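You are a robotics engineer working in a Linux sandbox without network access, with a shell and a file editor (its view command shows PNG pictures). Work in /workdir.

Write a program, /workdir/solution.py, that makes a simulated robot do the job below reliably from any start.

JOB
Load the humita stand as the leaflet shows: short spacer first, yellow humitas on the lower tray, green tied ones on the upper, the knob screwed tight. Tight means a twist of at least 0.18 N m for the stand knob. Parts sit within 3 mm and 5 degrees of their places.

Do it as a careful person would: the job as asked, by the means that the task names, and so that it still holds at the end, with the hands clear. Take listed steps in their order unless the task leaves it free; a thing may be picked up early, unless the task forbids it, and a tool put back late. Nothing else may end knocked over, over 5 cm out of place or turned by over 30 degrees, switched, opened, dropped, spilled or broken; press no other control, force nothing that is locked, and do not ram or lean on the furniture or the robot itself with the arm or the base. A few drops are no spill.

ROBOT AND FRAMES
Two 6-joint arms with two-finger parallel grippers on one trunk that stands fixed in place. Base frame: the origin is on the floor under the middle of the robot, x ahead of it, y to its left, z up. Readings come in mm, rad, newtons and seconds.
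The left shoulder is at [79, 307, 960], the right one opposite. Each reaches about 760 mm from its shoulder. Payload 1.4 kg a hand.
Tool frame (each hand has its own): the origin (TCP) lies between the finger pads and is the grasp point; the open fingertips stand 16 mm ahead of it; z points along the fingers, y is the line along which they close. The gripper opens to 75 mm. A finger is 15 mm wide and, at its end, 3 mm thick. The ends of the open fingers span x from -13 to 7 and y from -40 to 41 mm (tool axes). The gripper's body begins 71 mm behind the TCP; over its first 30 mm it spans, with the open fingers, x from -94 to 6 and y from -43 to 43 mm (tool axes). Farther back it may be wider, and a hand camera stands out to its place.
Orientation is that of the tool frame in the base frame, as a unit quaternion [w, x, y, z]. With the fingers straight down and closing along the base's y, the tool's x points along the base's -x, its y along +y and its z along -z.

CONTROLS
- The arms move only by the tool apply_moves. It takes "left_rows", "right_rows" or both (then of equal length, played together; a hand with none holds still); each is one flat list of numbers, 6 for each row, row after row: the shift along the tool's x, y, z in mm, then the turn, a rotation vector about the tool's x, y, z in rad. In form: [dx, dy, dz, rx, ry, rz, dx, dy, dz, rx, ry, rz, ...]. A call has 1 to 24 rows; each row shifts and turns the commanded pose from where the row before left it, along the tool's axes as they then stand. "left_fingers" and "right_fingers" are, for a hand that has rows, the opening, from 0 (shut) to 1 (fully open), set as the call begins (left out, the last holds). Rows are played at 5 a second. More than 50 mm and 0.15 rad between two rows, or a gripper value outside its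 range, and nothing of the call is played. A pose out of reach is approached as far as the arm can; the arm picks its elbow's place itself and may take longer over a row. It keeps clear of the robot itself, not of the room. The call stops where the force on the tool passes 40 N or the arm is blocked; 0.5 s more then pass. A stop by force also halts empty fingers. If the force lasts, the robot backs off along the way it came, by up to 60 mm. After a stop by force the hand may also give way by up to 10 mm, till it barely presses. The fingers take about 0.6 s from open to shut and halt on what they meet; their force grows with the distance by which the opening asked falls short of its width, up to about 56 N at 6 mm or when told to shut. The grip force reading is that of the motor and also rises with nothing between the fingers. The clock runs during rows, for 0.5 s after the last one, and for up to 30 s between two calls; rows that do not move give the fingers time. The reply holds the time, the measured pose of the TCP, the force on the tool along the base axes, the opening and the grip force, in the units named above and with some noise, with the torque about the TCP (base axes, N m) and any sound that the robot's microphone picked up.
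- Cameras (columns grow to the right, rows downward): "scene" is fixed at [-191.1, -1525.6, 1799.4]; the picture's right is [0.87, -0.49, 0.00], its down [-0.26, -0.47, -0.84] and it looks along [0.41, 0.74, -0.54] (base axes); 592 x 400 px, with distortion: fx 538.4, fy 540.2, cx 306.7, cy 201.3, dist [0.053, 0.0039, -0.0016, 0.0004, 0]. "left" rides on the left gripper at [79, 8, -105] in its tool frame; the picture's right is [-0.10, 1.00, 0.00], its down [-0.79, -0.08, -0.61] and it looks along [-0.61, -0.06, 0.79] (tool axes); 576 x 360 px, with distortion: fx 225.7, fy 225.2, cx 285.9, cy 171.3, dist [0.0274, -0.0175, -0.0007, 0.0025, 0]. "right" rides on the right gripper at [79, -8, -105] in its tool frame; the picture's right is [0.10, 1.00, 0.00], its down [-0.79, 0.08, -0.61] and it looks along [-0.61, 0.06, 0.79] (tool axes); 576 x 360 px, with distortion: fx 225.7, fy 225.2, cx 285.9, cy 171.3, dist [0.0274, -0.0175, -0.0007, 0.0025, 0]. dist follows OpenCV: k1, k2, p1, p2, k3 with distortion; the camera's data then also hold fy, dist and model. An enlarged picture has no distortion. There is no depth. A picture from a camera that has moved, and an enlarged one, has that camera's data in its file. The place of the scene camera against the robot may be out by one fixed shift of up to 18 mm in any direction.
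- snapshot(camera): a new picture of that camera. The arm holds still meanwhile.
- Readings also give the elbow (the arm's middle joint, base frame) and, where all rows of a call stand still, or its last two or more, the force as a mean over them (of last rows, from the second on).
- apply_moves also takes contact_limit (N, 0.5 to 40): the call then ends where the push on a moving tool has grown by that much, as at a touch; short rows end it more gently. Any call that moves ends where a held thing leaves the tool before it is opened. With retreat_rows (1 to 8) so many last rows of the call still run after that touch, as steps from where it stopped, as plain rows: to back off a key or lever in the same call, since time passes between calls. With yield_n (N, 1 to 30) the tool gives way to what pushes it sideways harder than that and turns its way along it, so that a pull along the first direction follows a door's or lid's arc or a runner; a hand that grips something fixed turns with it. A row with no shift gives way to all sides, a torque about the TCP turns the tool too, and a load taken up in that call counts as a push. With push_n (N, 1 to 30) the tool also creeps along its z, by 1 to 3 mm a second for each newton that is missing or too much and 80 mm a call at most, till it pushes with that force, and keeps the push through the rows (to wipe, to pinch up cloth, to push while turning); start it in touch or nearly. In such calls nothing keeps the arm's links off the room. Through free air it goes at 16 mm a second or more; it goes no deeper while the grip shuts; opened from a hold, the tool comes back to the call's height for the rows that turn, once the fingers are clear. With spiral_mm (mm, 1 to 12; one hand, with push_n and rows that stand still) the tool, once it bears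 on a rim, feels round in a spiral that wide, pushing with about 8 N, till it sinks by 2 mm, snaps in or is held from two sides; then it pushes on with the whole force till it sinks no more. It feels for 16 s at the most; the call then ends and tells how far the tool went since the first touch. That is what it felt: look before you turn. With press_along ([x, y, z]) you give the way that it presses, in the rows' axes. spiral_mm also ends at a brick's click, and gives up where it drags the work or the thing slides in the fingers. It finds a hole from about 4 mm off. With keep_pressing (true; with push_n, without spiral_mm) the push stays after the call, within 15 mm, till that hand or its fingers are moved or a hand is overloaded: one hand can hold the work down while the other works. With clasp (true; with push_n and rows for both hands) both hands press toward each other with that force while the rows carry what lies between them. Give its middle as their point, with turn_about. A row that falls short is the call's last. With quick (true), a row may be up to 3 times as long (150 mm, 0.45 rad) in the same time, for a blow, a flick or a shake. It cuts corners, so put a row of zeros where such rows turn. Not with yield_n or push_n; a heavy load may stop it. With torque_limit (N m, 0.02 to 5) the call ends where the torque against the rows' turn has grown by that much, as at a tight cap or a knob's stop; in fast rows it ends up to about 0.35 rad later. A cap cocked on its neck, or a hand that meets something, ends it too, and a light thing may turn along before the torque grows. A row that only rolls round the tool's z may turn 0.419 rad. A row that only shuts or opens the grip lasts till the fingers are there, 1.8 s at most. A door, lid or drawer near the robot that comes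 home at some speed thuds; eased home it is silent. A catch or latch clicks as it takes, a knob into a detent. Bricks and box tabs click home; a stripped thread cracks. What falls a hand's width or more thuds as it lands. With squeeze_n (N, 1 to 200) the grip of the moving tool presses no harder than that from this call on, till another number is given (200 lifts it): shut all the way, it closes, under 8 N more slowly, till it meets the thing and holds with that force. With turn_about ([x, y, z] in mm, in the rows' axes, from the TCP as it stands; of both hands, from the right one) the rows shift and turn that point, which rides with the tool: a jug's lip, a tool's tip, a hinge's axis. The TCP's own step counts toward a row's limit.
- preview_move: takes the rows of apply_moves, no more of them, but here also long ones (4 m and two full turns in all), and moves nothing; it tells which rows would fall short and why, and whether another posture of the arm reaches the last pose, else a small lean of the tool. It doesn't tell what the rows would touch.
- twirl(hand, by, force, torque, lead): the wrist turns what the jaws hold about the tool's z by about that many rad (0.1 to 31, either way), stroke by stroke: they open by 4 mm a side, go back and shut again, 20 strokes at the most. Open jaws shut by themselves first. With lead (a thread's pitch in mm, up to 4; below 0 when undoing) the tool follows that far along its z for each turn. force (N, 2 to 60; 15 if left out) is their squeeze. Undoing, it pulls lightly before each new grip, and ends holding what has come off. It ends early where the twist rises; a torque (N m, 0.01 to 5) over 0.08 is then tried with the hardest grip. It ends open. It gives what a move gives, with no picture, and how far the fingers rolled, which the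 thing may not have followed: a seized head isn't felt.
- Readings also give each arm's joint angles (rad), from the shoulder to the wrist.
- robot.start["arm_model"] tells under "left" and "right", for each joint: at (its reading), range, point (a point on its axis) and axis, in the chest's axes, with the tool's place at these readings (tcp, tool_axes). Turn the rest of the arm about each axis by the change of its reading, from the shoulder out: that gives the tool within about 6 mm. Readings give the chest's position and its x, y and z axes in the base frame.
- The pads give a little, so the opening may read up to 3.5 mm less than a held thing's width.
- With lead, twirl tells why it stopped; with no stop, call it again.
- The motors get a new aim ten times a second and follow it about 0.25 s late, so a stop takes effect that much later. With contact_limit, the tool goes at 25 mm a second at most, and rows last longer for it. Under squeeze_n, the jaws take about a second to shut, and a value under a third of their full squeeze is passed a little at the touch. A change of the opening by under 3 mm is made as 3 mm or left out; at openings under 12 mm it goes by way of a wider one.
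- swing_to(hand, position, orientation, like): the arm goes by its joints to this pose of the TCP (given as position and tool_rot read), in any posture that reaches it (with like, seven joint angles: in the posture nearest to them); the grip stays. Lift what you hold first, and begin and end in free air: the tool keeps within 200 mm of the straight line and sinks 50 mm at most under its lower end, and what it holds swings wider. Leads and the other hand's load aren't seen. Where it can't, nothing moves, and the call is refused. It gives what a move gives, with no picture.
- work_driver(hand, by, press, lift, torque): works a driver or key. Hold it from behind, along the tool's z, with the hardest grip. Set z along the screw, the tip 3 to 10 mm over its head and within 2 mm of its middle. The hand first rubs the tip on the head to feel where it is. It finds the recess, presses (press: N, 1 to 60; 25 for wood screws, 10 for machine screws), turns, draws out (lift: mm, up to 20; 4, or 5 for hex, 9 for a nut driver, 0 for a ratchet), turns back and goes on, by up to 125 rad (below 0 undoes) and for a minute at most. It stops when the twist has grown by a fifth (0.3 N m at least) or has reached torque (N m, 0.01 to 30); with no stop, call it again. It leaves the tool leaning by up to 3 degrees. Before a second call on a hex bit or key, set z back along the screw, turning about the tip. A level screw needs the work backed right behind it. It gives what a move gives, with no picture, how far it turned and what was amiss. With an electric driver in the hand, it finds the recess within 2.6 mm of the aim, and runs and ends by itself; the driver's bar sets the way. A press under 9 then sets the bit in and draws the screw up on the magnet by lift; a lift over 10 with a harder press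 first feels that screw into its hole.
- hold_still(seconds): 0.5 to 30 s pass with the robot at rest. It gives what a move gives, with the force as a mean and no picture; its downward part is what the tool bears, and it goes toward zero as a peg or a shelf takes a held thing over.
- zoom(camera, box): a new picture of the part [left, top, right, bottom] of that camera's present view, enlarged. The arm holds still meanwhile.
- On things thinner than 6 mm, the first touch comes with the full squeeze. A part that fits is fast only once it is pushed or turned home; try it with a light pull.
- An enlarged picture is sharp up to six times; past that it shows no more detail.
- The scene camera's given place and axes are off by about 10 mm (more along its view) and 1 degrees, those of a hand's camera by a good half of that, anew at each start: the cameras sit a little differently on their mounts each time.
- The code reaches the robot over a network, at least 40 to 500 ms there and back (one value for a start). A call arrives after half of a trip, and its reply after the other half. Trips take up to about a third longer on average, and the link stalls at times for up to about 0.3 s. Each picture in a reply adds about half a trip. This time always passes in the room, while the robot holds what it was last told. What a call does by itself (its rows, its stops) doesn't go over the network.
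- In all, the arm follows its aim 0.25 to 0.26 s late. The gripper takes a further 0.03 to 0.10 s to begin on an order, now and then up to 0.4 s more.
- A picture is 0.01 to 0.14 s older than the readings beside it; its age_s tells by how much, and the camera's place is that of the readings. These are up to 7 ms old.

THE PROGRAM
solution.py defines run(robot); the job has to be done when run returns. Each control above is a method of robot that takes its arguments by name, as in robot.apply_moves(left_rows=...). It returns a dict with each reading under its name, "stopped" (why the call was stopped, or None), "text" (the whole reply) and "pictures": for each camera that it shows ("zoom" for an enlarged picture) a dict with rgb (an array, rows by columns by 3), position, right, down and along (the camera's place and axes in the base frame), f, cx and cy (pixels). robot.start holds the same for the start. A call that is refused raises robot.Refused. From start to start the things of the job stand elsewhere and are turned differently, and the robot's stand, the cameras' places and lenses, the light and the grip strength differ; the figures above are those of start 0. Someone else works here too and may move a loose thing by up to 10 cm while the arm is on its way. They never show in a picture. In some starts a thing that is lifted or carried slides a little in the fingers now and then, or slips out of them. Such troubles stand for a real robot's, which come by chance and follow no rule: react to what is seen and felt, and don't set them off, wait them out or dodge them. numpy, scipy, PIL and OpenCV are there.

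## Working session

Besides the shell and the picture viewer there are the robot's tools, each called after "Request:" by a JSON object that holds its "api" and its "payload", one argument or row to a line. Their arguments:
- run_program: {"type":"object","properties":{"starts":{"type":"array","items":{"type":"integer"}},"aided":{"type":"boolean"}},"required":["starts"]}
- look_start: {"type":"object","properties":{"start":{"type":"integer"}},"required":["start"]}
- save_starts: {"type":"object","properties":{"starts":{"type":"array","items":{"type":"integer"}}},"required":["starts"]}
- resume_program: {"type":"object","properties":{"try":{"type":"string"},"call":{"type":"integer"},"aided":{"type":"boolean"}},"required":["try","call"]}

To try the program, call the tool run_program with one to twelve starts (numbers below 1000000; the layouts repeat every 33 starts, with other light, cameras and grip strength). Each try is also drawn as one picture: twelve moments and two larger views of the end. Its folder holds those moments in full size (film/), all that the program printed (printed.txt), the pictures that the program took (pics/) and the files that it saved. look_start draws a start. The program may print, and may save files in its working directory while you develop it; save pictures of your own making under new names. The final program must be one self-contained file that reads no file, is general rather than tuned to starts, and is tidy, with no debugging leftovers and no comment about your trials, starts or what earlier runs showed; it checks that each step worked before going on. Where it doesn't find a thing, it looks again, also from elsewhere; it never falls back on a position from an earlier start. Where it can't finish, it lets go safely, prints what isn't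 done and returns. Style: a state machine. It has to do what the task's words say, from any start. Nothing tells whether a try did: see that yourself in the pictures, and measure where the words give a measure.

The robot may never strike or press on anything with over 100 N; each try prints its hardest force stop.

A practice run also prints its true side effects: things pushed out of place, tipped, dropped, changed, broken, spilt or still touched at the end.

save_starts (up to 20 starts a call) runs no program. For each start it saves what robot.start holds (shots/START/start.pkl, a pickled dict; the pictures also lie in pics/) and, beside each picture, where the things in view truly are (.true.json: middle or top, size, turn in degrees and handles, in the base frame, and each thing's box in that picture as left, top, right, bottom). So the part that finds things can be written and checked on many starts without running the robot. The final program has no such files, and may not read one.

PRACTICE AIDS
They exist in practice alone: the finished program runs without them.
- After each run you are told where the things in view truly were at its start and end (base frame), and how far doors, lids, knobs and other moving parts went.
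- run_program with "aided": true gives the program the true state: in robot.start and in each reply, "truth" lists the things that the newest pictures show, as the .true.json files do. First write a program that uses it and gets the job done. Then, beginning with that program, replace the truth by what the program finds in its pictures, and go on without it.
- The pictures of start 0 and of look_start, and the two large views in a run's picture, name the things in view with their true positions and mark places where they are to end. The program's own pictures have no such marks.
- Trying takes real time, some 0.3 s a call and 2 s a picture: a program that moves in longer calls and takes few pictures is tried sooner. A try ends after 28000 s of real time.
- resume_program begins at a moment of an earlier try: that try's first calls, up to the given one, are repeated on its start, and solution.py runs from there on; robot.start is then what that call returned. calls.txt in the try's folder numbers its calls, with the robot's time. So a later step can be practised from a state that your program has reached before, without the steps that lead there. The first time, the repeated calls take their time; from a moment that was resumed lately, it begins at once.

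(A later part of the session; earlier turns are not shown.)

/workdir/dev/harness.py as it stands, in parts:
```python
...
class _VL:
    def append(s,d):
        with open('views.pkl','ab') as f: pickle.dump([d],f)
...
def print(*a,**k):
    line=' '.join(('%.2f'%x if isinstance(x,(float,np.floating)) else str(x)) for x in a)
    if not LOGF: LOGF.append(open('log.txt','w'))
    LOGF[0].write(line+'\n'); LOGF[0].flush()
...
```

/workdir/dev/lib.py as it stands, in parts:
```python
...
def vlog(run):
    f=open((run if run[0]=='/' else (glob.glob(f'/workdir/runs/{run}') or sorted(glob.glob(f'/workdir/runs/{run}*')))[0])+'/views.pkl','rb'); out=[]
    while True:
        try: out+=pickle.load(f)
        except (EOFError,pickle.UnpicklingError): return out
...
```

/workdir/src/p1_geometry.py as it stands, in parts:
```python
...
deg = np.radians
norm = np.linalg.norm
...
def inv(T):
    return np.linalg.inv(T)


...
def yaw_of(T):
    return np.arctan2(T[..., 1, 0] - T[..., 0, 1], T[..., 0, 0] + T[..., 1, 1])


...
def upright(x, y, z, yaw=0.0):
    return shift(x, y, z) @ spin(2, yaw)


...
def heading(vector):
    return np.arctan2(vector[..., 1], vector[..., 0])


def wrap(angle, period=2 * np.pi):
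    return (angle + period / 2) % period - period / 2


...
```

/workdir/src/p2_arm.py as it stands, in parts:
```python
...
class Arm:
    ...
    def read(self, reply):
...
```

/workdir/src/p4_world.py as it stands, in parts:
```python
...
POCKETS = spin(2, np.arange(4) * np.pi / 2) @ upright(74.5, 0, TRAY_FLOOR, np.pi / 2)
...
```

```bash
cd /workdir; cat dev/harness.py; cat dev/lib.py | head -80; cat dev/tt.py; cat dev/a28.py; ls runs/028_start0 runs/028_start0/pics | head -30
```

```text
# ======== practice harness
import pickle,time,traceback,io,os,glob,zlib
np.set_printoptions(precision=1,suppress=True,linewidth=200)
NAMES={'steamer stand foot':'foot','steamer tray':'tray','short spacer':'short spacer','long spacer':'long spacer','stand knob':'knob','cheese humita':'yellow humita','sweet humita':'green humita','cheese humita board':'board','sweet humita board':'board'}
class Spy:
    def __init__(s,robot): s.r=robot; s.n=0; s.start=robot.start; s.Refused=robot.Refused; s.clock=0; s.truth=None; s.last=None
    def __getattr__(s,name):
        f=getattr(s.r,name)
        def call(**k):
            s.n+=1
            rep=f(**k); s.last=rep
            s.clock=rep.get('clock',s.clock)
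            if rep.get('truth'): s.truth=rep['truth']
            odd={a:b for a,b in rep.items() if not a.startswith(('left_','right_','chest','stops so','stopped in')) and 'joints allow' not in a and a not in('clock','text','pictures','truth') and b}
            if odd: print('   [%d %s]'%(s.n,name),odd)
            return rep
        return call
class Pk(pickle.Pickler):
    def persistent_id(s,o):
        if isinstance(o,Spy): return ('robot',)
        if isinstance(o,type) and globals().get(o.__name__) is o and o.__module__==__name__: return ('class',o.__name__)
        if isinstance(o,dict) and 'steel' in o and 'covered' in o: return ('empty',)
        if isinstance(o,dict) and 'text' in o and 'pictures' in o: return ('value',{k:v for k,v in o.items() if k!='pictures'})
        if isinstance(o,np.ndarray) and o.ndim==3 and o.dtype==np.uint8: return ('jpg',cv2.imencode('.jpg',o,[1,97])[1].tobytes())
class Un(pickle.Unpickler):
    def persistent_load(s,p):
        if p[0]=='jpg': return cv2.imdecode(np.frombuffer(p[1],'u1'),1)
        return s.robot if p[0]=='robot' else globals()[p[1]] if p[0]=='class' else {} if p[0]=='empty' else p[1]
def restore(path,robot=None):
    u=Un(open(path,'rb')); u.robot=robot; return u.load()
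def show(t,arrives):
    T=t.target@t.grasp
    print('== %s%s %s tilt %.0f cost %.1f from'%('' if arrives else 'aside ',t.thing.kind,t.arm.side,np.degrees(lean(t.grasp)),t.cost),t.thing.pose[:3,3],'to',t.target[:3,3],'yaw %.0f'%np.degrees(yaw_of(t.target)))
class _VL:
    def append(s,d):
        with open('views.pkl','ab') as f: pickle.dump([d],f)
VLOG=_VL()
LIMIT=5200
_init=View.__init__
def _logged(s,picture,arm=None):
    _init(s,picture,arm)
    if arm:
        import sys
        who=[];f=sys._getframe(1)
        while f and len(who)<5:
            if not f.f_code.co_name.startswith(('<','photograph','run','drive')): who.append(f.f_code.co_name)
            f=f.f_back
        h=arm.held
        VLOG.append(dict(n=arm.robot.n,who=who,jpg=cv2.imencode('.jpg',s.rgb,[1,97])[1].tobytes(),f=s.f,centre=s.centre,given=s.given,side=arm.side,q=s.q,play=s.play,width=s.width,cal=arm.cal.x,colour=arm.table_colour,
            held=h and (h.kind,h.grasp.copy()),things=[(t.kind,t.pose.copy(),t.fitted) for t in JOB.world.things],truth=arm.robot.truth))
View.__init__=_logged
_print=print
LOGF=[]
def print(*a,**k):
    line=' '.join(('%.2f'%x if isinstance(x,(float,np.floating)) else str(x)) for x in a)
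    if not LOGF: LOGF.append(open('log.txt','w'))
    LOGF[0].write(line+'\n'); LOGF[0].flush()
def D(a): return np.degrees(a)
def tline(*keys):
    return ' | '.join('%s %s %g %s'%(t['name'].split()[0][:3]+t['name'].split()[-1][:2],','.join('%g'%c for c in t['centre']),t['yaw'],t.get('tilt') or '') for t in JOB.robot.truth or [] if NAMES.get(t['name']) in keys)
def around(cls,name):
    def deco(f):
        old=getattr(cls,name)
        def new(*a,**k): return f(lambda:old(*a,**k),*a,**k)
        new.__name__=name; setattr(cls,name,new)
    return deco
def dpose(A,B):
    if B is None: return 'NONE'
    X=inv(A)@B; return '%s %s'%(X[:3,3],D(turn_of(X)))
@around(Job,'fetch')
def _(go,s): show(s.transfer,s.arrives); return go()
@around(Job,'survey')
def _(go,s):
    try: return go()
    finally: print('  things',' '.join('%s%s(%.0f,%.0f)'%(t.kind[:2],'*'*int(t.fitted),*t.xy) for t in s.world.things),'missing',s.eyes.missing(),'spot',s.plan and s.plan.spot[:2,3])
@around(Eyes,'calibrate')
def _(go,s):
    r=go(); c=s.calibrator; print('  cal',r,[c.count(a) for a in s.cell.arms],c.sightings and float(np.median(np.abs(c.solve())))); return r
LAST={}
_measure=measure
def measure(*a,**k):
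    r=_measure(*a,**k); LAST['bo']=r[1]; return r
_fit=fit_outline
def fit_outline(*a,**k):
    r=_fit(*a,**k); LAST['fit']=r[1:]; return r
_ft=find_tray
def find_tray(*a,**k):
    r=_ft(*a,**k); LAST['n']=r[1]; return r
_me=match_edges
def match_edges(views,T,*a,**k):
    r=_me(views,T,*a,**k); print('  edges',JOB.robot.n,dpose(T,r[0]),float(r[1])); return r
@around(Eyes,'remeasure')
def _(go,s,arm,t,*a):
    r=go(); print('  meas',arm.robot.n,dpose(t.pose,r),LAST['n'] if t.kind=='tray' else float(LAST['bo'])); return r
@around(Eyes,'inspect')
def _(go,s,arm):
    g=arm.held.grasp; LAST.clear(); go(); print('  inhand',arm.robot.n,dpose(inv(g),inv(arm.held.grasp)) if arm.held.grasp is not g else 'NONE',LAST.get('n',''),np.array(LAST.get('fit',[]))*100,'w',arm.width,'tilt',[t.get('tilt') for t in arm.robot.truth or [] if NAMES.get(t['name'])==arm.held.kind and t.get('tilt')])
@around(Eyes,'sight_top_tray')
def _(go,s,arm):
    t=s.world.top_tray(); T=t.pose; r=go(); print('  tray',arm.robot.n,dpose(T,t.pose if r else None),LAST['n'],'z %.1f tilt %.1f'%(t.pose[2,3]-TABLE,D(tilt_of(t.pose)))); return r
@around(Eyes,'offset_in_pocket')
def _(go,s,arm,h,p):
    r=go(); print('  POCKET',r[:2],float(D(r[2]))); return r
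@around(Eyes,'knob_gap')
def _(go,s,arm):
    r=go(); print('  knob gap',float(r),LAST.get('fit'),tline('knob','tray','foot')); return r
@around(Arm,'settle')
def _(go,s,T,*a,**k):
    r=go()
    if not r: print('  unsettled',s.robot.n,apply(s.tool,k.get('point',(0,0,0)))-apply(T,k.get('point',(0,0,0))),D(turn_of(s.tool@inv(T))),'q',np.round(s.q,2).tolist(),'lag',s.lag*1000)
    return r
@around(Arm,'send')
def _(go,s,c,*a,**k):
    r=go()
    if r and 'torque' not in r: print('  send stop',s.robot.n,r[:50],'q',np.round(s.q,2).tolist(),'c',np.round(np.reshape(c,(-1,6))[-1:],2).tolist())
    return r
@around(Hands,'take')
def _(go,s,arm,t,g):
    go(); print('  gripped',arm.robot.n,arm.width,arm.reply[arm.side+'_finger_force'],dpose(inv(g),inv(t.grasp)))
@around(Hands,'sink')
def _(go,s,arm,seat,z,slack):
    r=go(); now=arm.tool@inv(arm.held.grasp); print('  sink',arm.robot.n,r,round(z-TABLE),now[:3,3]-(*seat[:2,3],z),D(turn_of(now@inv(seat)))); return r
@around(Hands,'roll')
def _(go,s,arm,centre,grasp,a,b,*x,**k):
    r=go()
    if b<a and (a-b>deg(13) or arm.moment[2]>0.15 or r): print('  roll',arm.robot.n,round(D(a-b)),(arm.tool@inv(grasp)-centre)[:3,3],'Mz',float(arm.moment[2]),'w',arm.width,r or '')
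    return r
@around(Screwing,'note')
def _(go,s,*a):
    go()
    if s.seated: print('  seated %.2f of %.2f now +%.0f free %.2f'%(s.seated/6.283,s.way/6.283,D(s.turned-s.seated),np.median(s.free)),float(a[1]),s.tight)
@around(Hands,'rub')
def _(go,s,arm,seat,a):
    go(); print('  rubbed',((arm.tool@inv(arm.held.grasp))[:3,3]-(*seat[:2,3],TABLE)))
@around(Hands,'let_go')
def _(go,s,arm,at,rise):
    now=arm.tool@inv(arm.held.grasp); t=s.world.top_tray()
    if arm.held.kind in HUMITAS and at[2,3]>TABLE+20: print('  release',dpose(t.pose@JOB.pocket,now))
    go()
def _traced(name):
    old=getattr(Job,name)
    def new(s):
        try: return old(s)
        except Trouble: raise
        except Exception: print('EXC',traceback.format_exc()[-900:]); raise
    new.__name__=name; setattr(Job,name,new)
for _n in 'calibrate survey search_stand choose aim fetch deliver check tighten review recover finish'.split(): _traced(_n)
def resync(job,robot):
    for arm in job.arms:
        try: arm.read(robot.start)
        except Exception as e: pass
        arm.anchored=False
def drive(robot,resume=None,first=None,stop=None):
    global JOB
    t0=time.time()
    spy=Spy(robot)
    if resume:
        d=restore(glob.glob('/workdir/runs/'+resume)[0],spy); JOB=d['job']; spy.n=d['n']; spy.start=d['start']; spy.first=robot.start; state=getattr(JOB,d['state'])
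    else:
        JOB=Job(spy); state=JOB.calibrate
    job=JOB
    try:
        if first: state=first(job) 
        while state:
            if state.__name__ not in('aim','fetch','check'): Pk(open('ck_%04d.pkl'%spy.n,'wb')).dump(dict(job=job,n=spy.n,state=state.__name__,start={'pictures':{k:{a:b for a,b in v.items() if a!='rgb'} for k,v in spy.start['pictures'].items()}}))
            if state.__name__ not in('aim','fetch','deliver','check'): print('#### call %d t=%.0f real %.0f cpu %.0f %s'%(spy.n,spy.clock,time.time()-t0,time.process_time(),state.__name__))
            if stop and stop(job,state) or time.time()-t0>LIMIT: break
            state=job.advance(state) if hasattr(job,'advance') else state()
        Pk(open('end_%04d.pkl'%spy.n,'wb')).dump(dict(job=job,n=spy.n,state='choose',start={'pictures':{k:{a:b for a,b in v.items() if a!='rgb'} for k,v in spy.start['pictures'].items()}}))
    except Exception:
        print(traceback.format_exc()[-900:])
    finally:
        print('#### end call %d t=%.0f real %.0f done %s troubles %d'%(spy.n,spy.clock,time.time()-t0,job.done,job.troubles))
import glob,pickle,sys,json,time
for _f in sorted(glob.glob('/workdir/src/p*.py')): exec(compile(open(_f).read(),_f,'exec'))
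np.set_printoptions(precision=2,suppress=True,linewidth=170)
def save(im,name='s.png'): cv2.imwrite('/workdir/dev/'+name,np.ascontiguousarray(im[:,:,::-1]))
def gridded(v,plane,xs,ys,cell,step=10,lab=2):
    im=v.flatten(v.rgb,plane,np.arange(*xs,cell),np.arange(*ys,cell)); ov=im.copy()
    for x in range(int(np.ceil(xs[0]/step))*step,xs[1],step):
        u=int(round((x-xs[0])/cell)); cv2.line(ov,(u,0),(u,im.shape[0]),(255,255,0) if x else (255,0,0),1)
        if x%(lab*step)==0: cv2.putText(im,str(x),(u+2,12),0,.4,(255,255,0),1); cv2.putText(ov,str(x),(u+2,12),0,.4,(255,255,0),1)
    for y in range(int(np.ceil(ys[0]/step))*step,ys[1],step):
        u=int(round((y-ys[0])/cell)); cv2.line(ov,(0,u),(im.shape[1],u),(255,255,0) if y else (255,0,0),1)
        if y%(lab*step)==0: cv2.putText(im,str(y),(2,u-2),0,.4,(255,255,0),1); cv2.putText(ov,str(y),(2,u-2),0,.4,(255,255,0),1)
    return cv2.addWeighted(im,.72,ov,.28,0)
class FakeArm:
    def __init__(s,side,x): s.side=side; s.cal=Calibration(side,x)
def undump(d,arms):
    v=View.__new__(View); v.rgb=d['rgb']; v.f=d['f']; v.centre=d['centre']; v.size=np.array(v.rgb.shape[1::-1]); v.given=d['given']; v.arm=arms[d['side']]; v.q=d['q']; v.play=d['play']; v.width=d['width']; v.layers={}; v.screens=[]; v.update(); return v
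def loadrun(name):
    D=pickle.load(open(f'/workdir/runs/{name}/log.pkl','rb')); D['arms']={s:FakeArm(s,x) for s,x in D['cal'].items()}
    D['views']=[(l[0],undump(l[1],D['arms']))+tuple(l[2:]) for l in D['log']]
    for a in D['arms'].values(): a.table_colour=table_colour([v[1] for v in D['views'] if v[0]=='survey' and v[1].arm is a])
    tt=np.array([T[:2,3] for k,T in D['truth'] if k=='tray']); mm=np.array([m[0][:2,3] for m in D['markers']])
    if len(mm)==2:
        tt=tt[np.argsort(tt[:,1])]; mm=mm[np.argsort(mm[:,1])]; ang=lambda p:np.arctan2(*(p[1]-p[0])[::-1])
        D['fix']=shift(*mm.mean(0))@spin(2,ang(mm)-ang(tt))@shift(*-tt.mean(0))
    return D
def draw(v,T,clouds,im=None,col=(255,0,0),scale=1):
    im=cv2.resize(v.rgb,None,fx=scale,fy=scale,interpolation=cv2.INTER_CUBIC) if im is None else im
    for c in clouds:
        for p in (v.project(outline(v,apply(T,c),90)[0])+.5)*scale-.5: cv2.circle(im,(int(p[0]*8),int(p[1]*8)),5,col,-1,cv2.LINE_AA,3)
    return im
def tile(ims,cols,w,h,labels=None):
    out=[]
    for i,im in enumerate(ims):
        s=min(w/im.shape[1],h/im.shape[0]); im=cv2.resize(im,None,fx=s,fy=s,interpolation=cv2.INTER_CUBIC if s>1 else cv2.INTER_AREA)
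        if im.ndim==2: im=np.dstack([im]*3)
        c=np.zeros((h,w,3),np.uint8); c[:im.shape[0],:im.shape[1]]=im[:h,:w]
        if labels: cv2.putText(c,str(labels[i]),(3,13),0,0.42,(255,255,0),1)
        out.append(c)
    while len(out)%cols: out.append(np.zeros((h,w,3),np.uint8))
    return np.vstack([np.hstack(out[i:i+cols]) for i in range(0,len(out),cols)])
def vlog(run):
    f=open((run if run[0]=='/' else (glob.glob(f'/workdir/runs/{run}') or sorted(glob.glob(f'/workdir/runs/{run}*')))[0])+'/views.pkl','rb'); out=[]
    while True:
        try: out+=pickle.load(f)
        except (EOFError,pickle.UnpicklingError): return out
def views(run,keep=lambda d:True):
    out=[]
    for d in filter(keep,vlog(run)):
        a=FakeArm(d['side'],d['cal']); a.table_colour=d['colour']
        d['rgb']=cv2.imdecode(np.frombuffer(d['jpg'],'u1'),1)
        v=undump(d,{d['side']:a}); v.n=d['n']; v.who=d['who']; v.held=d['held']; v.truth=d['truth']
        v.world=World()
        for k,T,f in d['things']:
            t=Thing(k,T); t.fitted=f; v.world.things.append(t)
        out.append(v)
    return out
FULL={k:[c for c,_,_ in p] for k,p in OUTLINES.items()}
for k,h in (('short spacer',22),('long spacer',36)): FULL[k]=FULL[k]+[np.vstack([ring(12,0),ring(12,h)])]
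FULL['foot']=FULL['foot']+[np.vstack([ring(4,130),ring(4,144),ring(3,146)])]
FULL['tray']=FULL['tray']+[np.vstack([ring(13.5,3),ring(13.5,30)])]
def overlay(v,scale=1):
    im=cv2.resize(v.rgb,None,fx=scale,fy=scale,interpolation=cv2.INTER_CUBIC)
    held=v.held and v.tool@inv(v.held[1])
    for t in v.world.things:
        if t.kind!='board' and v.depth(apply(t.pose,t.rim())).min()>20 and not (v.held and t.kind==v.held[0] and norm(t.xy-held[:2,3])<15): draw(v,t.pose,FULL[t.kind],im,(255,0,0),scale)
    if v.held and v.held[0]!='foot': draw(v,held,FULL[v.held[0]],im,(0,255,255),scale)
    for s in(1,-1):
        for p in (v.project(apply(v.tool,finger_points(v.width,s)[:5]))+.5)*scale-.5: cv2.circle(im,(int(p[0]),int(p[1])),2,(255,255,0),-1)
    return im
exec(open('/workdir/dev/lib.py').read())
for v in views(sys.argv[1]):
    if len(sys.argv)>2 and not any(int(a.split('-')[0])<=v.n<=int(a.split('-')[-1]) for a in sys.argv[2:]): continue
    print(v.n,v.who[0],' | '.join('%s %s %s %s'%(t['name'].split()[0][:3]+t['name'].split()[-1][:2],','.join('%g'%c for c in t['centre']),'%g'%t['yaw'],t.get('tilt') or '') for t in v.truth or [] if 'board' not in t['name'] and 'leaf' not in t['name']))
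exec(open('/workdir/dev/lib.py').read())
def tru(v,kind,pocket_xy,z):
    tr=[t for t in v.truth if t['name']=='steamer tray' and abs(t['centre'][2]-15-z)<6]
    hs=[t for t in v.truth if 'humita' in t['name'] and 'board' not in t['name'] and abs(t['centre'][2]-15-z)<12]
    if not tr or not hs: return None
    F=upright(*tr[0]['centre'][:2],0,deg(tr[0]['yaw'])); best=None
    for h in hs:
        H=upright(*h['centre'][:2],0,deg(h['yaw']))
        if best is None or norm(H[:2,3]-F[:2,3]-pocket_xy)<best[0]: best=(norm(H[:2,3]-F[:2,3]-pocket_xy),H)
    H=best[1]; P=F@POCKETS; P=P[norm(P[:,:2,3]-H[:2,3],axis=1).argmin()]; X=inv(P)@H
    return np.r_[X[:2,3],np.degrees(wrap(yaw_of(X),np.pi))]
out=[]
for r in sys.argv[1:]:
  for run in sorted(glob.glob('/workdir/runs/'+r+'*')):
    for v in views(run.split('/')[-1]):
        if v.who[:1]==['remeasure'] and 'offset_in_pocket' in v.who+['offset_in_pocket']*0 or (v.who[0]=='remeasure' and v.world.top_tray() and v.truth):
            W=v.world; tray=W.top_tray(); hs=[t for t in W.of(*HUMITAS) if t.pose[2,3]>tray.pose[2,3]-8]
            if not hs: continue
            h=min(hs,key=lambda t:norm(v.project(apply(t.pose,(0,0,12)))-v.size/2))
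            if norm(v.project(apply(h.pose,(0,0,12)))-v.size/2)>90 or v.depth(h.pose[:3,3])<170: continue
            P=tray.pose@POCKETS; P=P[norm(P[:,:2,3]-h.xy,axis=1).argmin()]
            t=tru(v,h.kind,P[:2,3]-tray.xy,tray.pose[2,3])
            if t is None: continue
            res=[]
            for bar in (0,1):
                if not bar: W.barriers=lambda T:[]
                else: del W.barriers
                T,bo=measure(W,[v],h.kind,h.pose,5); X=inv(P)@T; res.append(np.r_[X[:2,3],np.degrees(wrap(yaw_of(X),np.pi))]-t)
            e=apply(inv(P),v.eye); out.append(np.r_[res[0],res[1],e,bo,h.kind[0]=='g'])
            if len(sys.argv)<4: print(run[-7:],v.n,h.kind[0],'true',t,'err',res[0],res[1],'eye',e.round(),'%.2f'%bo)
out=np.array(out); print(len(out),'mean',out[:,:6].mean(0),'rms',np.sqrt((out[:,:6]**2).mean(0))); np.save('/tmp/pocket.npy',out)
runs/028_start0:
calls.txt
ck_0000.pkl
ck_0078.pkl
ck_0103.pkl
ck_0113.pkl
ck_0121.pkl
ck_0131.pkl
ck_0140.pkl
ck_0150.pkl
ck_0158.pkl
ck_0166.pkl
ck_0175.pkl
ck_0184.pkl
ck_0194.pkl
ck_0206.pkl
ck_0218.pkl
ck_0233.pkl
ck_0245.pkl
ck_0260.pkl
ck_0279.pkl
ck_0294.pkl
ck_0305.pkl
ck_0317.pkl
ck_0328.pkl
ck_0343.pkl
ck_0356.pkl
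ck_0366.pkl
ck_0380.pkl
ck_0393.pkl
```

```bash
cd /workdir; sed -n '/^#### call 455 /,/^#### call 514 /p' runs/028_start0/log.txt | cut -c1-220 | head -120
```

```text
#### call 455 t=746 real 1831 cpu 68 choose
== green humita right tilt 10 cost 0.0 from [ 481.3 -434.2  746.1] to [471.7 -85.6 845.5] yaw -22
  meas 457 [ 0.6 -0.9 -0. ] [-0.1 -0.1  0. ] 0.97
  meas 459 [-0.6  0.   0.1] [ 0.  -0.   0.1] 0.99
  gripped 462 43.40 5.60 [0.5 0.  1.9] [ 0.   0.1 -0. ]
  inhand 464 [-0.2  0.1  0.2] [ 0. -1.  0.]  [100.   62.9] w 43.40 tilt [4, 2, 5]
  inhand 467 [-0.4  0.1  0.3] [ 0.   0.3 -0. ]  [100.   62.9] w 43.40 tilt [4, 2, 3, 5]
  tray 468 [ 0.2 -0.6  0.4] [-0.1 -0.1 -0.1] 112 z 102.5 tilt 1.7
  release [0.4 0.2 6. ] [ 0.2 -0.1 -0.1]
  tray 483 [ 0.1  0.7 -0.1] [ 0.2  2.2 -0. ] 64 z 102.4 tilt 2.9
  meas 484 [ 1.9  0.5 -0.1] [ 0.7  0.8 -0.1] 1.00
  POCKET [2.5 0.8] -0.16
#### call 484 t=783 real 1917 cpu 69 choose
Trouble: no way to move the green humita
#### call 484 t=783 real 1917 cpu 69 recover
#### call 486 t=787 real 1923 cpu 69 survey
  things bo(477,-396) bo(472,110) tr*(444,-154) tr*(444,-154) fo*(444,-154) ye*(416,-224) ye*(374,-127) ye*(471,-85) ye*(513,-182) gr*(513,-181) lo*(444,-154) sh*(444,-154) gr(559,-277) gr(464,-580) gr(518,-282) kn(557,1
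#### call 511 t=812 real 1980 cpu 71 search_stand
  tray 514 [-0.  -0.2 -0.2] [ 0.   0.1 -0. ] 143 z 102.3 tilt 3.0
#### call 514 t=820 real 1995 cpu 71 choose
```

```bash
cd /workdir; cat > dev/a30.py <<'EOF'
exec(open('/workdir/dev/lib.py').read())
import re
def nums(s): return [float(x) for x in re.findall(r'-?\d+\.?\d*(?:e-?\d+)?',s)]
def tru(truth,xy,z):
    tr=[t for t in truth if t['name']=='steamer tray' and abs(t['centre'][2]-15-z)<8]
    hs=[t for t in truth if 'humita' in t['name'] and 'board' not in t['name'] and abs(t['centre'][2]-15-z)<16]
    if not tr or not hs: return None
    F=upright(*tr[0]['centre'][:2],0,deg(tr[0]['yaw']))
    h=min(hs,key=lambda h:norm(np.array(h['centre'][:2])-F[:2,3]-xy))
    H=upright(*h['centre'][:2],0,deg(h['yaw']))
    P=F@POCKETS; P=P[norm(P[:,:2,3]-H[:2,3],axis=1).argmin()]; X=inv(P)@H
    return np.r_[X[:2,3],np.degrees(wrap(yaw_of(X),np.pi)),h['centre'][2]-tr[0]['centre'][2],h.get('tilt') or 0,tr[0].get('tilt') or 0]
rows=[]
for run in sorted(glob.glob('/workdir/runs/'+sys.argv[1]+'*')):
    V={d['n']:d for d in vlog(run.split('/')[-1])}
    cur=None
    for line in open(run+'/log.txt'):
        if line.startswith('=='):
            cur=dict(head=line.strip(),inh=[],tray=[]); m=re.search(r'from \[(.*?)\] to \[(.*?)\] yaw (-?\d+)',line); cur['from']=nums(m[1]); cur['to']=nums(m[2]); cur['yaw']=float(m[3]); cur['tilt']=float(re.search(r'tilt (-?\d+)',line)[1]); cur['side']='L' if ' left ' in line else 'R'
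        elif cur is None: continue
        elif line.startswith('  inhand'): cur['inh'].append(line.strip())
        elif line.startswith('  release'): cur['rel']=nums(line)
        elif line.startswith('  tray'): cur['tray'].append(nums(line))
        elif line.startswith('  meas'): cur['n']=int(line.split()[1])
        elif line.startswith('  POCKET') and 'rel' in cur and 'done' not in cur:
            cur['done']=1; p=nums(line); d=V[cur['n']]
            tray=max((t for t in d['things'] if t[0]=='tray' and t[2]),key=lambda t:t[1][2,3])[1]
            t=tru(d['truth'],np.array(cur['to'][:2])-tray[:2,3],tray[2,3]) if d['truth'] else None
            a=heading(np.array(cur['to'][:2])-tray[:2,3]); flip=np.cos(deg(cur['yaw'])-a-np.pi/2)<0
            if t is not None and flip: t[:2]*=-1
            print(run[-7:].strip('_tsar'),cur['n'],cur['head'][3],cur['side'],'%2.0f'%cur['tilt'],'re' if cur['from'][2]>760 else '  ','F' if flip else ' ','rel',np.array(cur['rel']).round(1),'meas',np.array(p).round(1),'true',t if t is None else t.round(1))
EOF
python dev/a30.py 028 2>&1 | sed 's/  */ /g' | cut -c1-150
```

```text
0 305 y R 25 F rel [0.2 0.1 2.7 0.1 0.4 0.1] meas [-0.5 -0.1 0.6] true [ 0.1 -0.6 1. -1. 1. 1. ]
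0 328 y L 30 F rel [-0.4 0.5 5.5 0. 0. 0. ] meas [-0.7 0.5 -0.3] true [-1.2 0.5 0. -1. 2. 2. ]
0 356 y R 45 rel [ 0.6 0.7 3.6 0.3 -0. -0. ] meas [ 0.5 -0.9 0.8] true [ 1.6 -0.9 1. 0. 0. 0. ]
0 380 y L 25 F rel [-0. -0.6 3.3 -0.5 -0. 0.3] meas [-0.7 0.1 1. ] true [-1.2 -0. 0. 0. 0. 0. ]
0 455 g R 10 rel [ 0.1 0.4 3. -0.1 -0.1 0.1] meas [ 1.8 0.6 -0.2] true [ 1.7 0.8 0. -1. 2. 2. ]
0 484 g R 10 F rel [ 0.4 0.2 6. 0.2 -0.1 -0.1] meas [ 2.5 0.8 -0.2] true [ 2.3 -0.2 0. -3. 3. 3. ]
0 548 g R 10 rel [ 2.6 3.3 10. 0.1 -0.2 -0.1] meas [-0.8 -1.6 -0.3] true [-2.4 0.7 0. -2. 3. 3. ]
0 574 g R 5 rel [ 0.1 -0.4 3.5 0.1 -0.4 0.2] meas [2.2 0.7 0.4] true [ 1.6 -0.9 1. 3. 3. 3. ]
0 751 g R 10 re F rel [ 0. 0.4 5. -0.2 0. -0.2] meas [-1.7 -0.2 0.2] true [-1.2 -0. 0. 2. 1. 1. ]
11 245 y R 20 rel [-0.5 0.3 4.5 -0. 0.1 0. ] meas [1.7 2.3 0.6] true [ 1.4 1.8 1. -1. 1. 1. ]
11 422 y R 35 rel [ 6.2 -3. 12.9 -1.2 -1.7 0.4] meas [ 1.6 0.1 -1.4] true [ 0.1 1.8 -1. -2. 2. 2. ]
11 448 y L 10 F rel [ 1. -0.3 6.1 -0.1 -1. -0.1] meas [ 2.2 -0.5 -0.4] true [ 1.6 0.4 0. -1. 2. 2. ]
11 516 y L 10 F rel [ 3.5 -1.9 9.3 -0.6 -1.3 -0. ] meas [ 2.8 -0.4 -0. ] true [ 1.7 -0.5 0. -3. 3. 3. ]
11 543 y L 10 re F rel [-2.1 -0.5 5.2 -0.7 -0.2 -0.1] meas [-1.9 0.2 0.1] true [-2.4 -0.1 0. -2. 3. 3. ]
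14 272 y R 35 rel [-2. 2.5 2.9 0.4 0.1 -0.3] meas [-2. 0.5 -0.8] true [-2.3 0.1 -1. -1. 1. 1. ]
14 298 y L 25 F rel [ 2. -0.7 4.1 -0.1 -0.3 0.2] meas [ 3.4 -1.9 -0.3] true [ 2.5 -1.7 1. -2. 2. 2. ]
14 359 y L 25 F rel [ 6.6 -3. 18.5 -0.7 -1.9 0.1] meas [ 4.9 -1.7 0. ] true [ 2.5 -1.7 0. -2. 2. 2. ]
14 387 y L 25 re F rel [ 3.5 -1.3 11.9 -0.5 -1.5 -0.1] meas [ 4.8 -2.5 0.4] true [ 2.5 -1.7 1. -2. 2. 2. ]
14 582 y L 25 rel [-0.2 -7.7 16.5 -1.3 0.9 0.7] meas [-3.5 -3. -6.1] true [-2.1 2.1 1. -1. 2. 2. ]
15 304 y L 25 F rel [-0.2 0.5 2.3 0.1 -0.2 0.1] meas [ 0.6 1.2 -0.3] true [-0.1 0.6 -1. -1. 1. 1. ]
15 325 y L 20 F rel [ 0.7 -0.7 3.8 -0.2 -0.1 -0. ] meas [-2.7 -2.1 0. ] true [-1.2 -2.3 0. 0. 1. 1. ]
15 353 y R 10 re F rel [ 2.7 2.1 4.9 0.3 -0.6 -0.1] meas [2. 2.2 0.9] true [ 1.7 3.5 1. -1. 2. 2. ]
15 379 y R 10 re F rel [ 3.3 1.5 2.2 0.5 -0.3 -0.6] meas [1.8 1.3 0.5] true [ 2.7 2.5 0. -1. 2. 2. ]
15 401 y L 10 rel [ 0.3 -1. 2.5 -0.2 -0.2 -0.1] meas [-2.2 -1. -0.7] true [-1.9 -0.5 -1. 1. 0. 0. ]
15 432 y L 10 re rel [ 2.1 0. 4.1 -0.1 0.3 0.6] meas [ 0.3 0.6 -0. ] true [0.2 1.4 0. 1. 0. 0. ]
15 459 y L 40 F rel [-0.9 -0.3 3.9 -0.3 -0. -0.2] meas [-1. -0.3 -0.4] true [-0.1 -0.4 -1. 0. 0. 0. ]
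16 273 y L 10 rel [-0.6 -0.1 5.5 0.6 0.2 0.2] meas [-0.9 0.1 1.2] true [ 0.6 0.7 2. -1. 1. 1. ]
16 293 y R 25 rel [-0.6 -0.3 4.6 -0.2 0.1 -0.1] meas [0.5 0.4 0.2] true [-0.3 -0.5 0. -1. 2. 2. ]
16 318 y L 30 rel [-0.3 -0. 2.6 -0.3 -0.3 0. ] meas [ 1.4 0.5 -0.5] true [0.6 0.7 0. 1. 0. 0. ]
16 348 y L 45 rel [-0.4 -0.1 3.6 0.1 0.1 0. ] meas [-1.3 -1.3 0.4] true [-1.3 -0.6 1. 0. 0. 0. ]
16 424 g R 10 rel [-0.1 -0.4 5. -0. -0.1 0.1] meas [ 1.1 -0.4 -0. ] true [ 0.7 -0.3 0. -1. 1. 1. ]
16 446 g L 10 F rel [ 0.3 -0. 3.5 0.1 -0.5 0. ] meas [ 2.8 -0.5 0.1] true [ 1.3 0.6 1. -2. 3. 3. ]
16 570 g R 10 F rel [-0.8 -0.1 3.2 0.2 -0.3 -0.1] meas [1.4 0.5 0.2] true [ 2.4 -0.2 1. -2. 3. 3. ]
16 589 g R 10 F rel [ 0.4 -0.6 4.8 0.2 0. 0. ] meas [-1.7 -1.7 0.1] true [-2.5 -1. 1. 4. 3. 3. ]
16 843 g R 10 re F rel [-0.1 0.8 5.6 0. -0. -0. ] meas [-2.8 -0.3 -0.2] true [-3.7 -0.2 1. 4. 2. 2. ]
16 1015 g R 10 re F rel [-0.2 -0. 5.9 0.1 0.2 0. ] meas [-2.2 -1.2 0.6] true [-2.5 -1. 1. 3. 2. 2. ]
17 226 y R 50 rel [-0.1 0.3 2.8 -0.4 -0.3 -0.3] meas [-1.9 1.5 -0.9] true [-1.2 0.5 -1. -1. 2. 2. ]
17 253 y R 50 re rel [ 0.8 -0. 1.4 -0.3 -0.1 0.1] meas [-1.3 0.9 0.3] true [-0.2 0.8 0. -1. 2. 2. ]
17 272 y L 35 rel [ 1.1 -0.1 2.6 -0. -0.1 0.1] meas [ 1. 0.2 -0.3] true [ 1. 0.2 0. -2. 3. 3. ]
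17 298 y R 10 rel [-0.7 0.6 4. 0.2 -0.1 0.3] meas [-0.9 0.5 1. ] true [-1.2 0.5 1. 0. 0. 0. ]
17 318 y L 45 F rel [ 0.1 -0.4 5. -0.1 -0.1 0. ] meas [ 0.4 -0.9 0.8] true [ 0.6 -1.8 0. 0. 0. 0. ]
17 395 g R 50 F rel [-0.2 -1. 2.7 -0. -0. 0.1] meas [ 1. -2.3 -0.3] true [ 0.9 -2.1 -1. 0. 0. 0. ]
17 419 g R 55 re F rel [ 0.2 2.1 5.5 0.5 -0.3 -0.1] meas [-0.5 1.5 0.1] true [-1.3 1.5 -1. 0. 0. 0. ]
17 445 g R 45 rel [0.8 0.2 2.3 0.1 0. 0.2] meas [ 2.1 -0.5 -0.1] true [1.6 0.8 0. 0. 1. 1. ]
17 468 g R 15 F rel [ 0.4 0.2 4.8 -0.4 0.1 0. ] meas [-0.6 -0.6 0. ] true [-0.7 -0.5 0. 0. 0. 0. ]
17 497 g R 15 rel [ 1. 0.4 2.9 0.1 0.1 -0.2] meas [1.3 0.4 0.2] true [2. 0.5 0. 0. 0. 0. ]
18 299 y R 45 rel [ 0.7 -0.8 5.8 -0. -0.1 -0.1] meas [ 0.9 -2.5 -2.4] true [-0.3 -1.2 -1. -1. 1. 1. ]
18 322 y R 50 re rel [-1.7 1.7 4.3 0.3 0.2 1.4] meas [-2.6 -1.6 3.3] true [-2.8 1.3 1. 3. 5. 1. ]
18 342 y R 50 re rel [ 0.7 3.1 2.8 0.7 0.2 -0.8] meas [-1.3 1. 0.8] true [-0.7 0.7 1. -1. 1. 1. ]
18 367 y L 25 F rel [-0.2 -0.1 4.2 -0.1 -0. -0.2] meas [ 0.5 -0.8 -1.5] true [-0.5 0. -1. -1. 2. 2. ]
18 398 y R 10 rel [-0.8 -0.8 3. -0.1 0.3 -0. ] meas [-0.6 -1.2 -0.2] true [ 0.5 -0. 0. 1. 0. 0. ]
18 423 y L 25 F rel [-0.9 -0.2 4.8 0.1 -0.3 -0.3] meas [ 0.9 -0.7 -1.2] true [ 0.9 -1.7 -1. 0. 0. 0. ]
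18 517 g R 50 rel [ 1. -1.9 7.6 -0.5 0. 0.1] meas [ 1.7 -2.5 -1.4] true [-0.1 -2.2 0. -2. 2. 2. ]
18 606 g R 50 rel [ 7.8 -5.7 18. -1.9 -2.8 0.9] meas [ 2.6 -3.5 -1.9] true [ 2.3 -2. -1. -2. 2. 2. ]
18 703 g R 55 re rel [-0. 1. 3.1 0.6 0.7 0.4] meas [-0.7 -1.2 0.9] true [-0.1 -0.5 1. -2. 2. 2. ]
18 731 g L 35 F rel [-0.5 -0.1 3.6 0. 0.2 -0.1] meas [ 0.4 -3.1 -0.3] true [-0.1 -1.9 -1. -2. 3. 3. ]
18 835 g L 30 re rel [ 0.3 0.6 5.8 -0.1 -0.1 -0.1] meas [-1. 1.6 -0.3] true [ 0.6 0.7 -0. -3. 3. 3. ]
18 951 g R 15 rel [ 0.5 -0.5 3.5 0. -0. -0.1] meas [ 2.6 0.6 -1.1] true [2.8 0.2 0. 1. 2. 2. ]
18 972 g R 15 re rel [-2.1 -0.4 3.3 0.5 0.2 0.8] meas [-0.6 0.2 0.5] true [ 0.8 -0.2 1. 1. 2. 2. ]
2 229 y L 30 rel [-0.7 -0.7 5. -0.1 0. 0.1] meas [-1.8 -1.5 0.6] true [-2.3 -0.5 0. -1. 2. 2. ]
2 253 y L 30 re rel [ 2.1 1.1 3.1 0.2 -0.3 -0.7] meas [ 3.3 -3.4 -3.5] true [ 2.1 0.2 -1. 3. 5. 1. ]
2 276 y L 30 re rel [-0.6 2.1 4. -0.4 0.1 2.3] meas [1.4 1.2 2.6] true [ 0.6 1.8 3. -1. 2. 2. ]
2 303 y L 25 F rel [-0. 0.6 3.7 0.6 0.1 -0.1] meas [-2.2 1.3 -1. ] true [-0.9 0.4 -1. 0. 2. 2. ]
2 324 y R 30 re F rel [ 2.3 -0.3 4.5 0.2 -0.3 0.8] meas [ 2.1 -0.4 0.7] true [ 2.3 0.5 1. -1. 2. 2. ]
2 383 y L 10 F rel [ 0.7 0.3 2.4 -0.1 -0.1 -0. ] meas [ 5.2 -1.5 -0.3] true [3.2 0.2 0. 5. 5. 0. ]
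2 411 y L 10 re F rel [-2.5 1.9 2.7 -0.3 0.3 0.3] meas [-1.3 2.2 0.5] true [-1.5 1.7 1. 1. 0. 0. ]
2 431 y L 10 re F rel [-1.5 -0.2 2.2 -0.1 0.2 0. ] meas [ 0.9 0.6 -0.3] true [0.1 0.1 0. 1. 0. 0. ]
2 453 y L 5 rel [0.3 0.6 4.2 0.3 0.1 0. ] meas [1.7 0.6 0.2] true [1.2 0.5 0. 0. 0. 0. ]
2 581 g L 35 rel [-0.4 -0.3 4. -0.5 0.4 -0.2] meas [-0.6 -1.3 -1.5] true [-1.3 -0.8 0. -1. 2. 2. ]
2 602 g R 30 rel [ 0.2 -0.7 3.1 -0. 0.1 0. ] meas [ 0.9 -0.9 -0.2] true [ 0.6 -1.4 0. -3. 3. 3. ]
2 624 g R 50 F rel [-0.4 -0.3 3.9 -0.1 0.1 -0.1] meas [ 1.1 -1.6 -0.1] true [ 1.7 -1.4 1. 0. 0. 0. ]
2 645 g R 35 rel [-0.6 0.4 3.4 0.3 -0. 0.1] meas [-0.7 0.7 0.6] true [-0.1 -0.1 0. 0. 0. 0. ]
2 826 g L 15 re F rel [-0.5 -0.6 5.8 0.1 0.1 -0.2] meas [ 5.4 -3.8 -1.5] true [ 2.9 -0.8 0. 4. 5. 0. ]
2 846 g L 15 re F rel [-2. 2. 3.5 0.1 -0.1 0.9] meas [1.2 0.8 0.6] true [0.7 2. 1. 0. 0. 0. ]
5 347 y L 25 rel [ 0.2 0.8 4.6 0.2 -0.2 0.1] meas [ 1.8 -0.3 0.2] true [1.5 0.1 0. 0. 0. 0. ]
5 371 y R 55 rel [ 1. 0.2 3.8 0.2 -0.1 0.1] meas [-1.8 -0.8 0.7] true [-1.8 -0.8 0. -1. 2. 2. ]
5 393 y L 5 F rel [ 0.3 0.5 3.3 -0. -0.1 0.3] meas [0.9 1.9 0.1] true [0.3 2.1 0. 0. 0. 0. ]
5 416 y L 20 rel [ 0. 1. 5.9 0. -0.3 0. ] meas [-0.1 2. 0.5] true [0. 1.4 1. 0. 0. 0. ]
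5 499 g R 50 F rel [ 0.3 -0.2 4.6 0.2 0.2 0.2] meas [ 2.7 -1.3 -0.4] true [ 2.4 -1.5 0. 0. 1. 1. ]
5 523 g L 30 re F rel [-2.5 1.1 2.1 0.2 0.1 0.5] meas [-2. 1.5 0.3] true [-2.5 0.4 0. -1. 2. 2. ]
5 623 g L 25 F rel [ 8.1 1.1 12.1 0.3 -2.5 -0.3] meas [-1.4 3.1 0.5] true [-1.8 1.2 0. -2. 2. 2. ]
5 772 g L 25 rel [-5.9 -0.6 15.4 -0.4 1.8 -0.4] meas [ 1.7 -3.4 0.8] true [ 2.5 -1.9 1. -2. 2. 2. ]
5 994 g L 30 rel [-7.1 -3.2 18.9 -0.2 2.2 -0.2] meas [ 1.5 -5.7 2.6] true [ 1.8 -2.6 1. -2. 2. 2. ]
6 264 y R 45 rel [ 0.7 0.5 4.2 -0.1 0.4 -0.2] meas [-2.2 -1.8 -2. ] true [-1.1 -2. -2. -1. 1. 1. ]
6 388 y R 50 F rel [-5.9 3.8 19.4 1.5 2. 0.7] meas [ 1.7 3. -2. ] true [ 2.1 2.4 -2. -2. 2. 2. ]
6 620 y R 50 rel [ 8.5 -1.2 17.8 -1. -3. 1.3] meas [-0.9 1.5 1.8] true [-0.6 2.4 1. -2. 2. 2. ]
8 359 y R 45 F rel [ 0.3 1.1 3.3 0.2 -0.2 -0. ] meas [-2.7 -1.3 1.2] true [-0.4 -0.8 1. 0. 1. 1. ]
8 382 y R 50 re F rel [ 1.6 0.4 5.4 -0.2 -0.1 -0.6] meas [-2. -1.6 0.9] true [-1.8 -0.8 0. -1. 1. 1. ]
8 404 y R 45 re F rel [ 2.4 2. 2.1 0.2 -0.2 -1.3] meas [ 0.7 2.3 -2.1] true [ 0.5 2.7 -1. -1. 2. 2. ]
8 430 y R 45 rel [ 1.4 -2.3 4.7 -0.5 0.3 -0.5] meas [ 2.4 -3.4 0.3] true [ 1.6 -3.5 0. -2. 2. 2. ]
8 452 y R 45 re rel [-0.9 1.7 4.6 -0.2 -0.7 0.1] meas [-1.3 -2.9 3.5] true [-3.7 1. 0. 2. 7. 3. ]
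8 475 y R 50 re rel [-0.7 2.2 3.6 -0. -0.2 -2.7] meas [-2.3 0.8 -2.7] true [-1.7 0.2 -3. -2. 3. 3. ]
8 501 y R 30 F rel [-0.1 -0.5 3.4 0. -0.3 -0. ] meas [ 1.3 -0.7 -0.8] true [ 0.9 -0.8 0. 1. 0. 0. ]
8 548 y R 25 rel [ 0.7 0.8 4.1 0.6 -0.2 -0. ] meas [1.2 1.2 1.2] true [0.5 0.7 0. 0. 0. 0. ]
8 745 g R 50 rel [0.3 0.6 5.2 0.1 0.3 0.2] meas [ 1.4 2. -0.9] true [ 0.5 2.3 1. -1. 1. 1. ]
8 771 g R 55 re rel [-1.4 -1.1 2.1 -0.3 -0.4 0.5] meas [-2.5 -1.7 2.7] true [-1.9 -1.1 2. -1. 1. 1. ]
8 801 g R 55 re rel [ 0.6 -0.6 4.3 -0.3 -0.4 -0.5] meas [ 1.4 -0.2 -0.9] true [-0.5 0.2 -1. -1. 1. 1. ]
8 823 g R 50 F rel [-0.3 -0.9 3.1 -0.6 0.4 0.4] meas [-0.5 -0.5 0.9] true [-0.3 -0.9 0. -1. 2. 2. ]
8 846 g R 15 F rel [-0.6 0.4 4.5 0. 0. 0.3] meas [ 0.7 -0.3 -0.1] true [-0.1 0.5 0. 0. 0. 0. ]
8 866 g R 25 rel [ 0.1 -1.1 2.7 0. 0.3 -0. ] meas [ 2.3 -0.1 0.6] true [ 2.2 -1.2 0. 1. 0. 0. ]
8 887 g R 15 re rel [-1.5 -0.9 3.7 -0.1 0.3 -0.4] meas [-0.4 -0.5 -0.6] true [ 0.8 -1.2 0. 0. 0. 0. ]
9 470 y R 10 rel [ 1.9 -2.4 8.6 0.1 -0.3 0.1] meas [ 3.8 -5.1 -2. ] true [ 1.9 -2.4 0. 3. 5. 2. ]
9 496 y R 10 re rel [ 0.2 -0.2 9.4 -0.6 0. 1.3] meas [ 2.2 -1.3 1.4] true [ 1.5 -1.5 2. -2. 2. 2. ]
9 524 y R 10 re rel [-2.2 3. 2.4 0.4 0.5 0.7] meas [ 0.2 1.4 -0.3] true [-1.1 1.2 0. -1. 1. 1. ]
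9 555 y R 10 F rel [ 2.8 3. 11. 0.5 -0.7 0.2] meas [5. 6.2 1.9] true [2.1 3.3 2. 2. 4. 2. ]
9 586 y R 10 re F rel [ 0.9 1.4 11.3 0.9 -0.3 -1.4] meas [ 1.8 1. -1.9] true [ 1.2 0.6 -2. -3. 3. 3. ]
9 608 y R 20 rel [ 0.7 0.2 4.3 0. 0.2 -0.1] meas [2.1 0.9 0.1] true [1.5 0.7 0. 1. 0. 0. ]
9 636 y R 10 re rel [ 0. 0.4 4.8 -0.3 0.2 -0.2] meas [ 1. 1.2 -0. ] true [1.1 1.1 0. 1. 0. 0. ]
9 661 y L 40 rel [ 0.6 0.8 4.6 0.7 -0.3 0.2] meas [0.9 0.7 0.2] true [1.1 1.1 0. 0. 0. 0. ]
9 753 g R 15 rel [ 3.4 -3.8 11.9 -0.7 -0.7 0.2] meas [ 5.8 -7.7 -3.4] true [ 4.6 -3.4 -1. 2. 6. 2. ]
9 813 g R 15 F rel [-7.4 7. 18.2 1.6 1.3 0. ] meas [-5.8 6.7 -3.1] true [-4.6 3.4 -1. 2. 5. 2. ]
9 1135 g R 15 rel [-0.5 1.2 14.7 -0.4 -0.3 -0.1] meas [0.8 1. 5.2] true [ 5. -4.3 -1. 2. 6. 2. ]
9 1302 g R 25 F rel [-1.7 2.5 14.1 0.8 1. -0.1] meas [-6.1 7.3 -5.4] true [-13.1 4.8 -3. 2. 6. 2. ]
```

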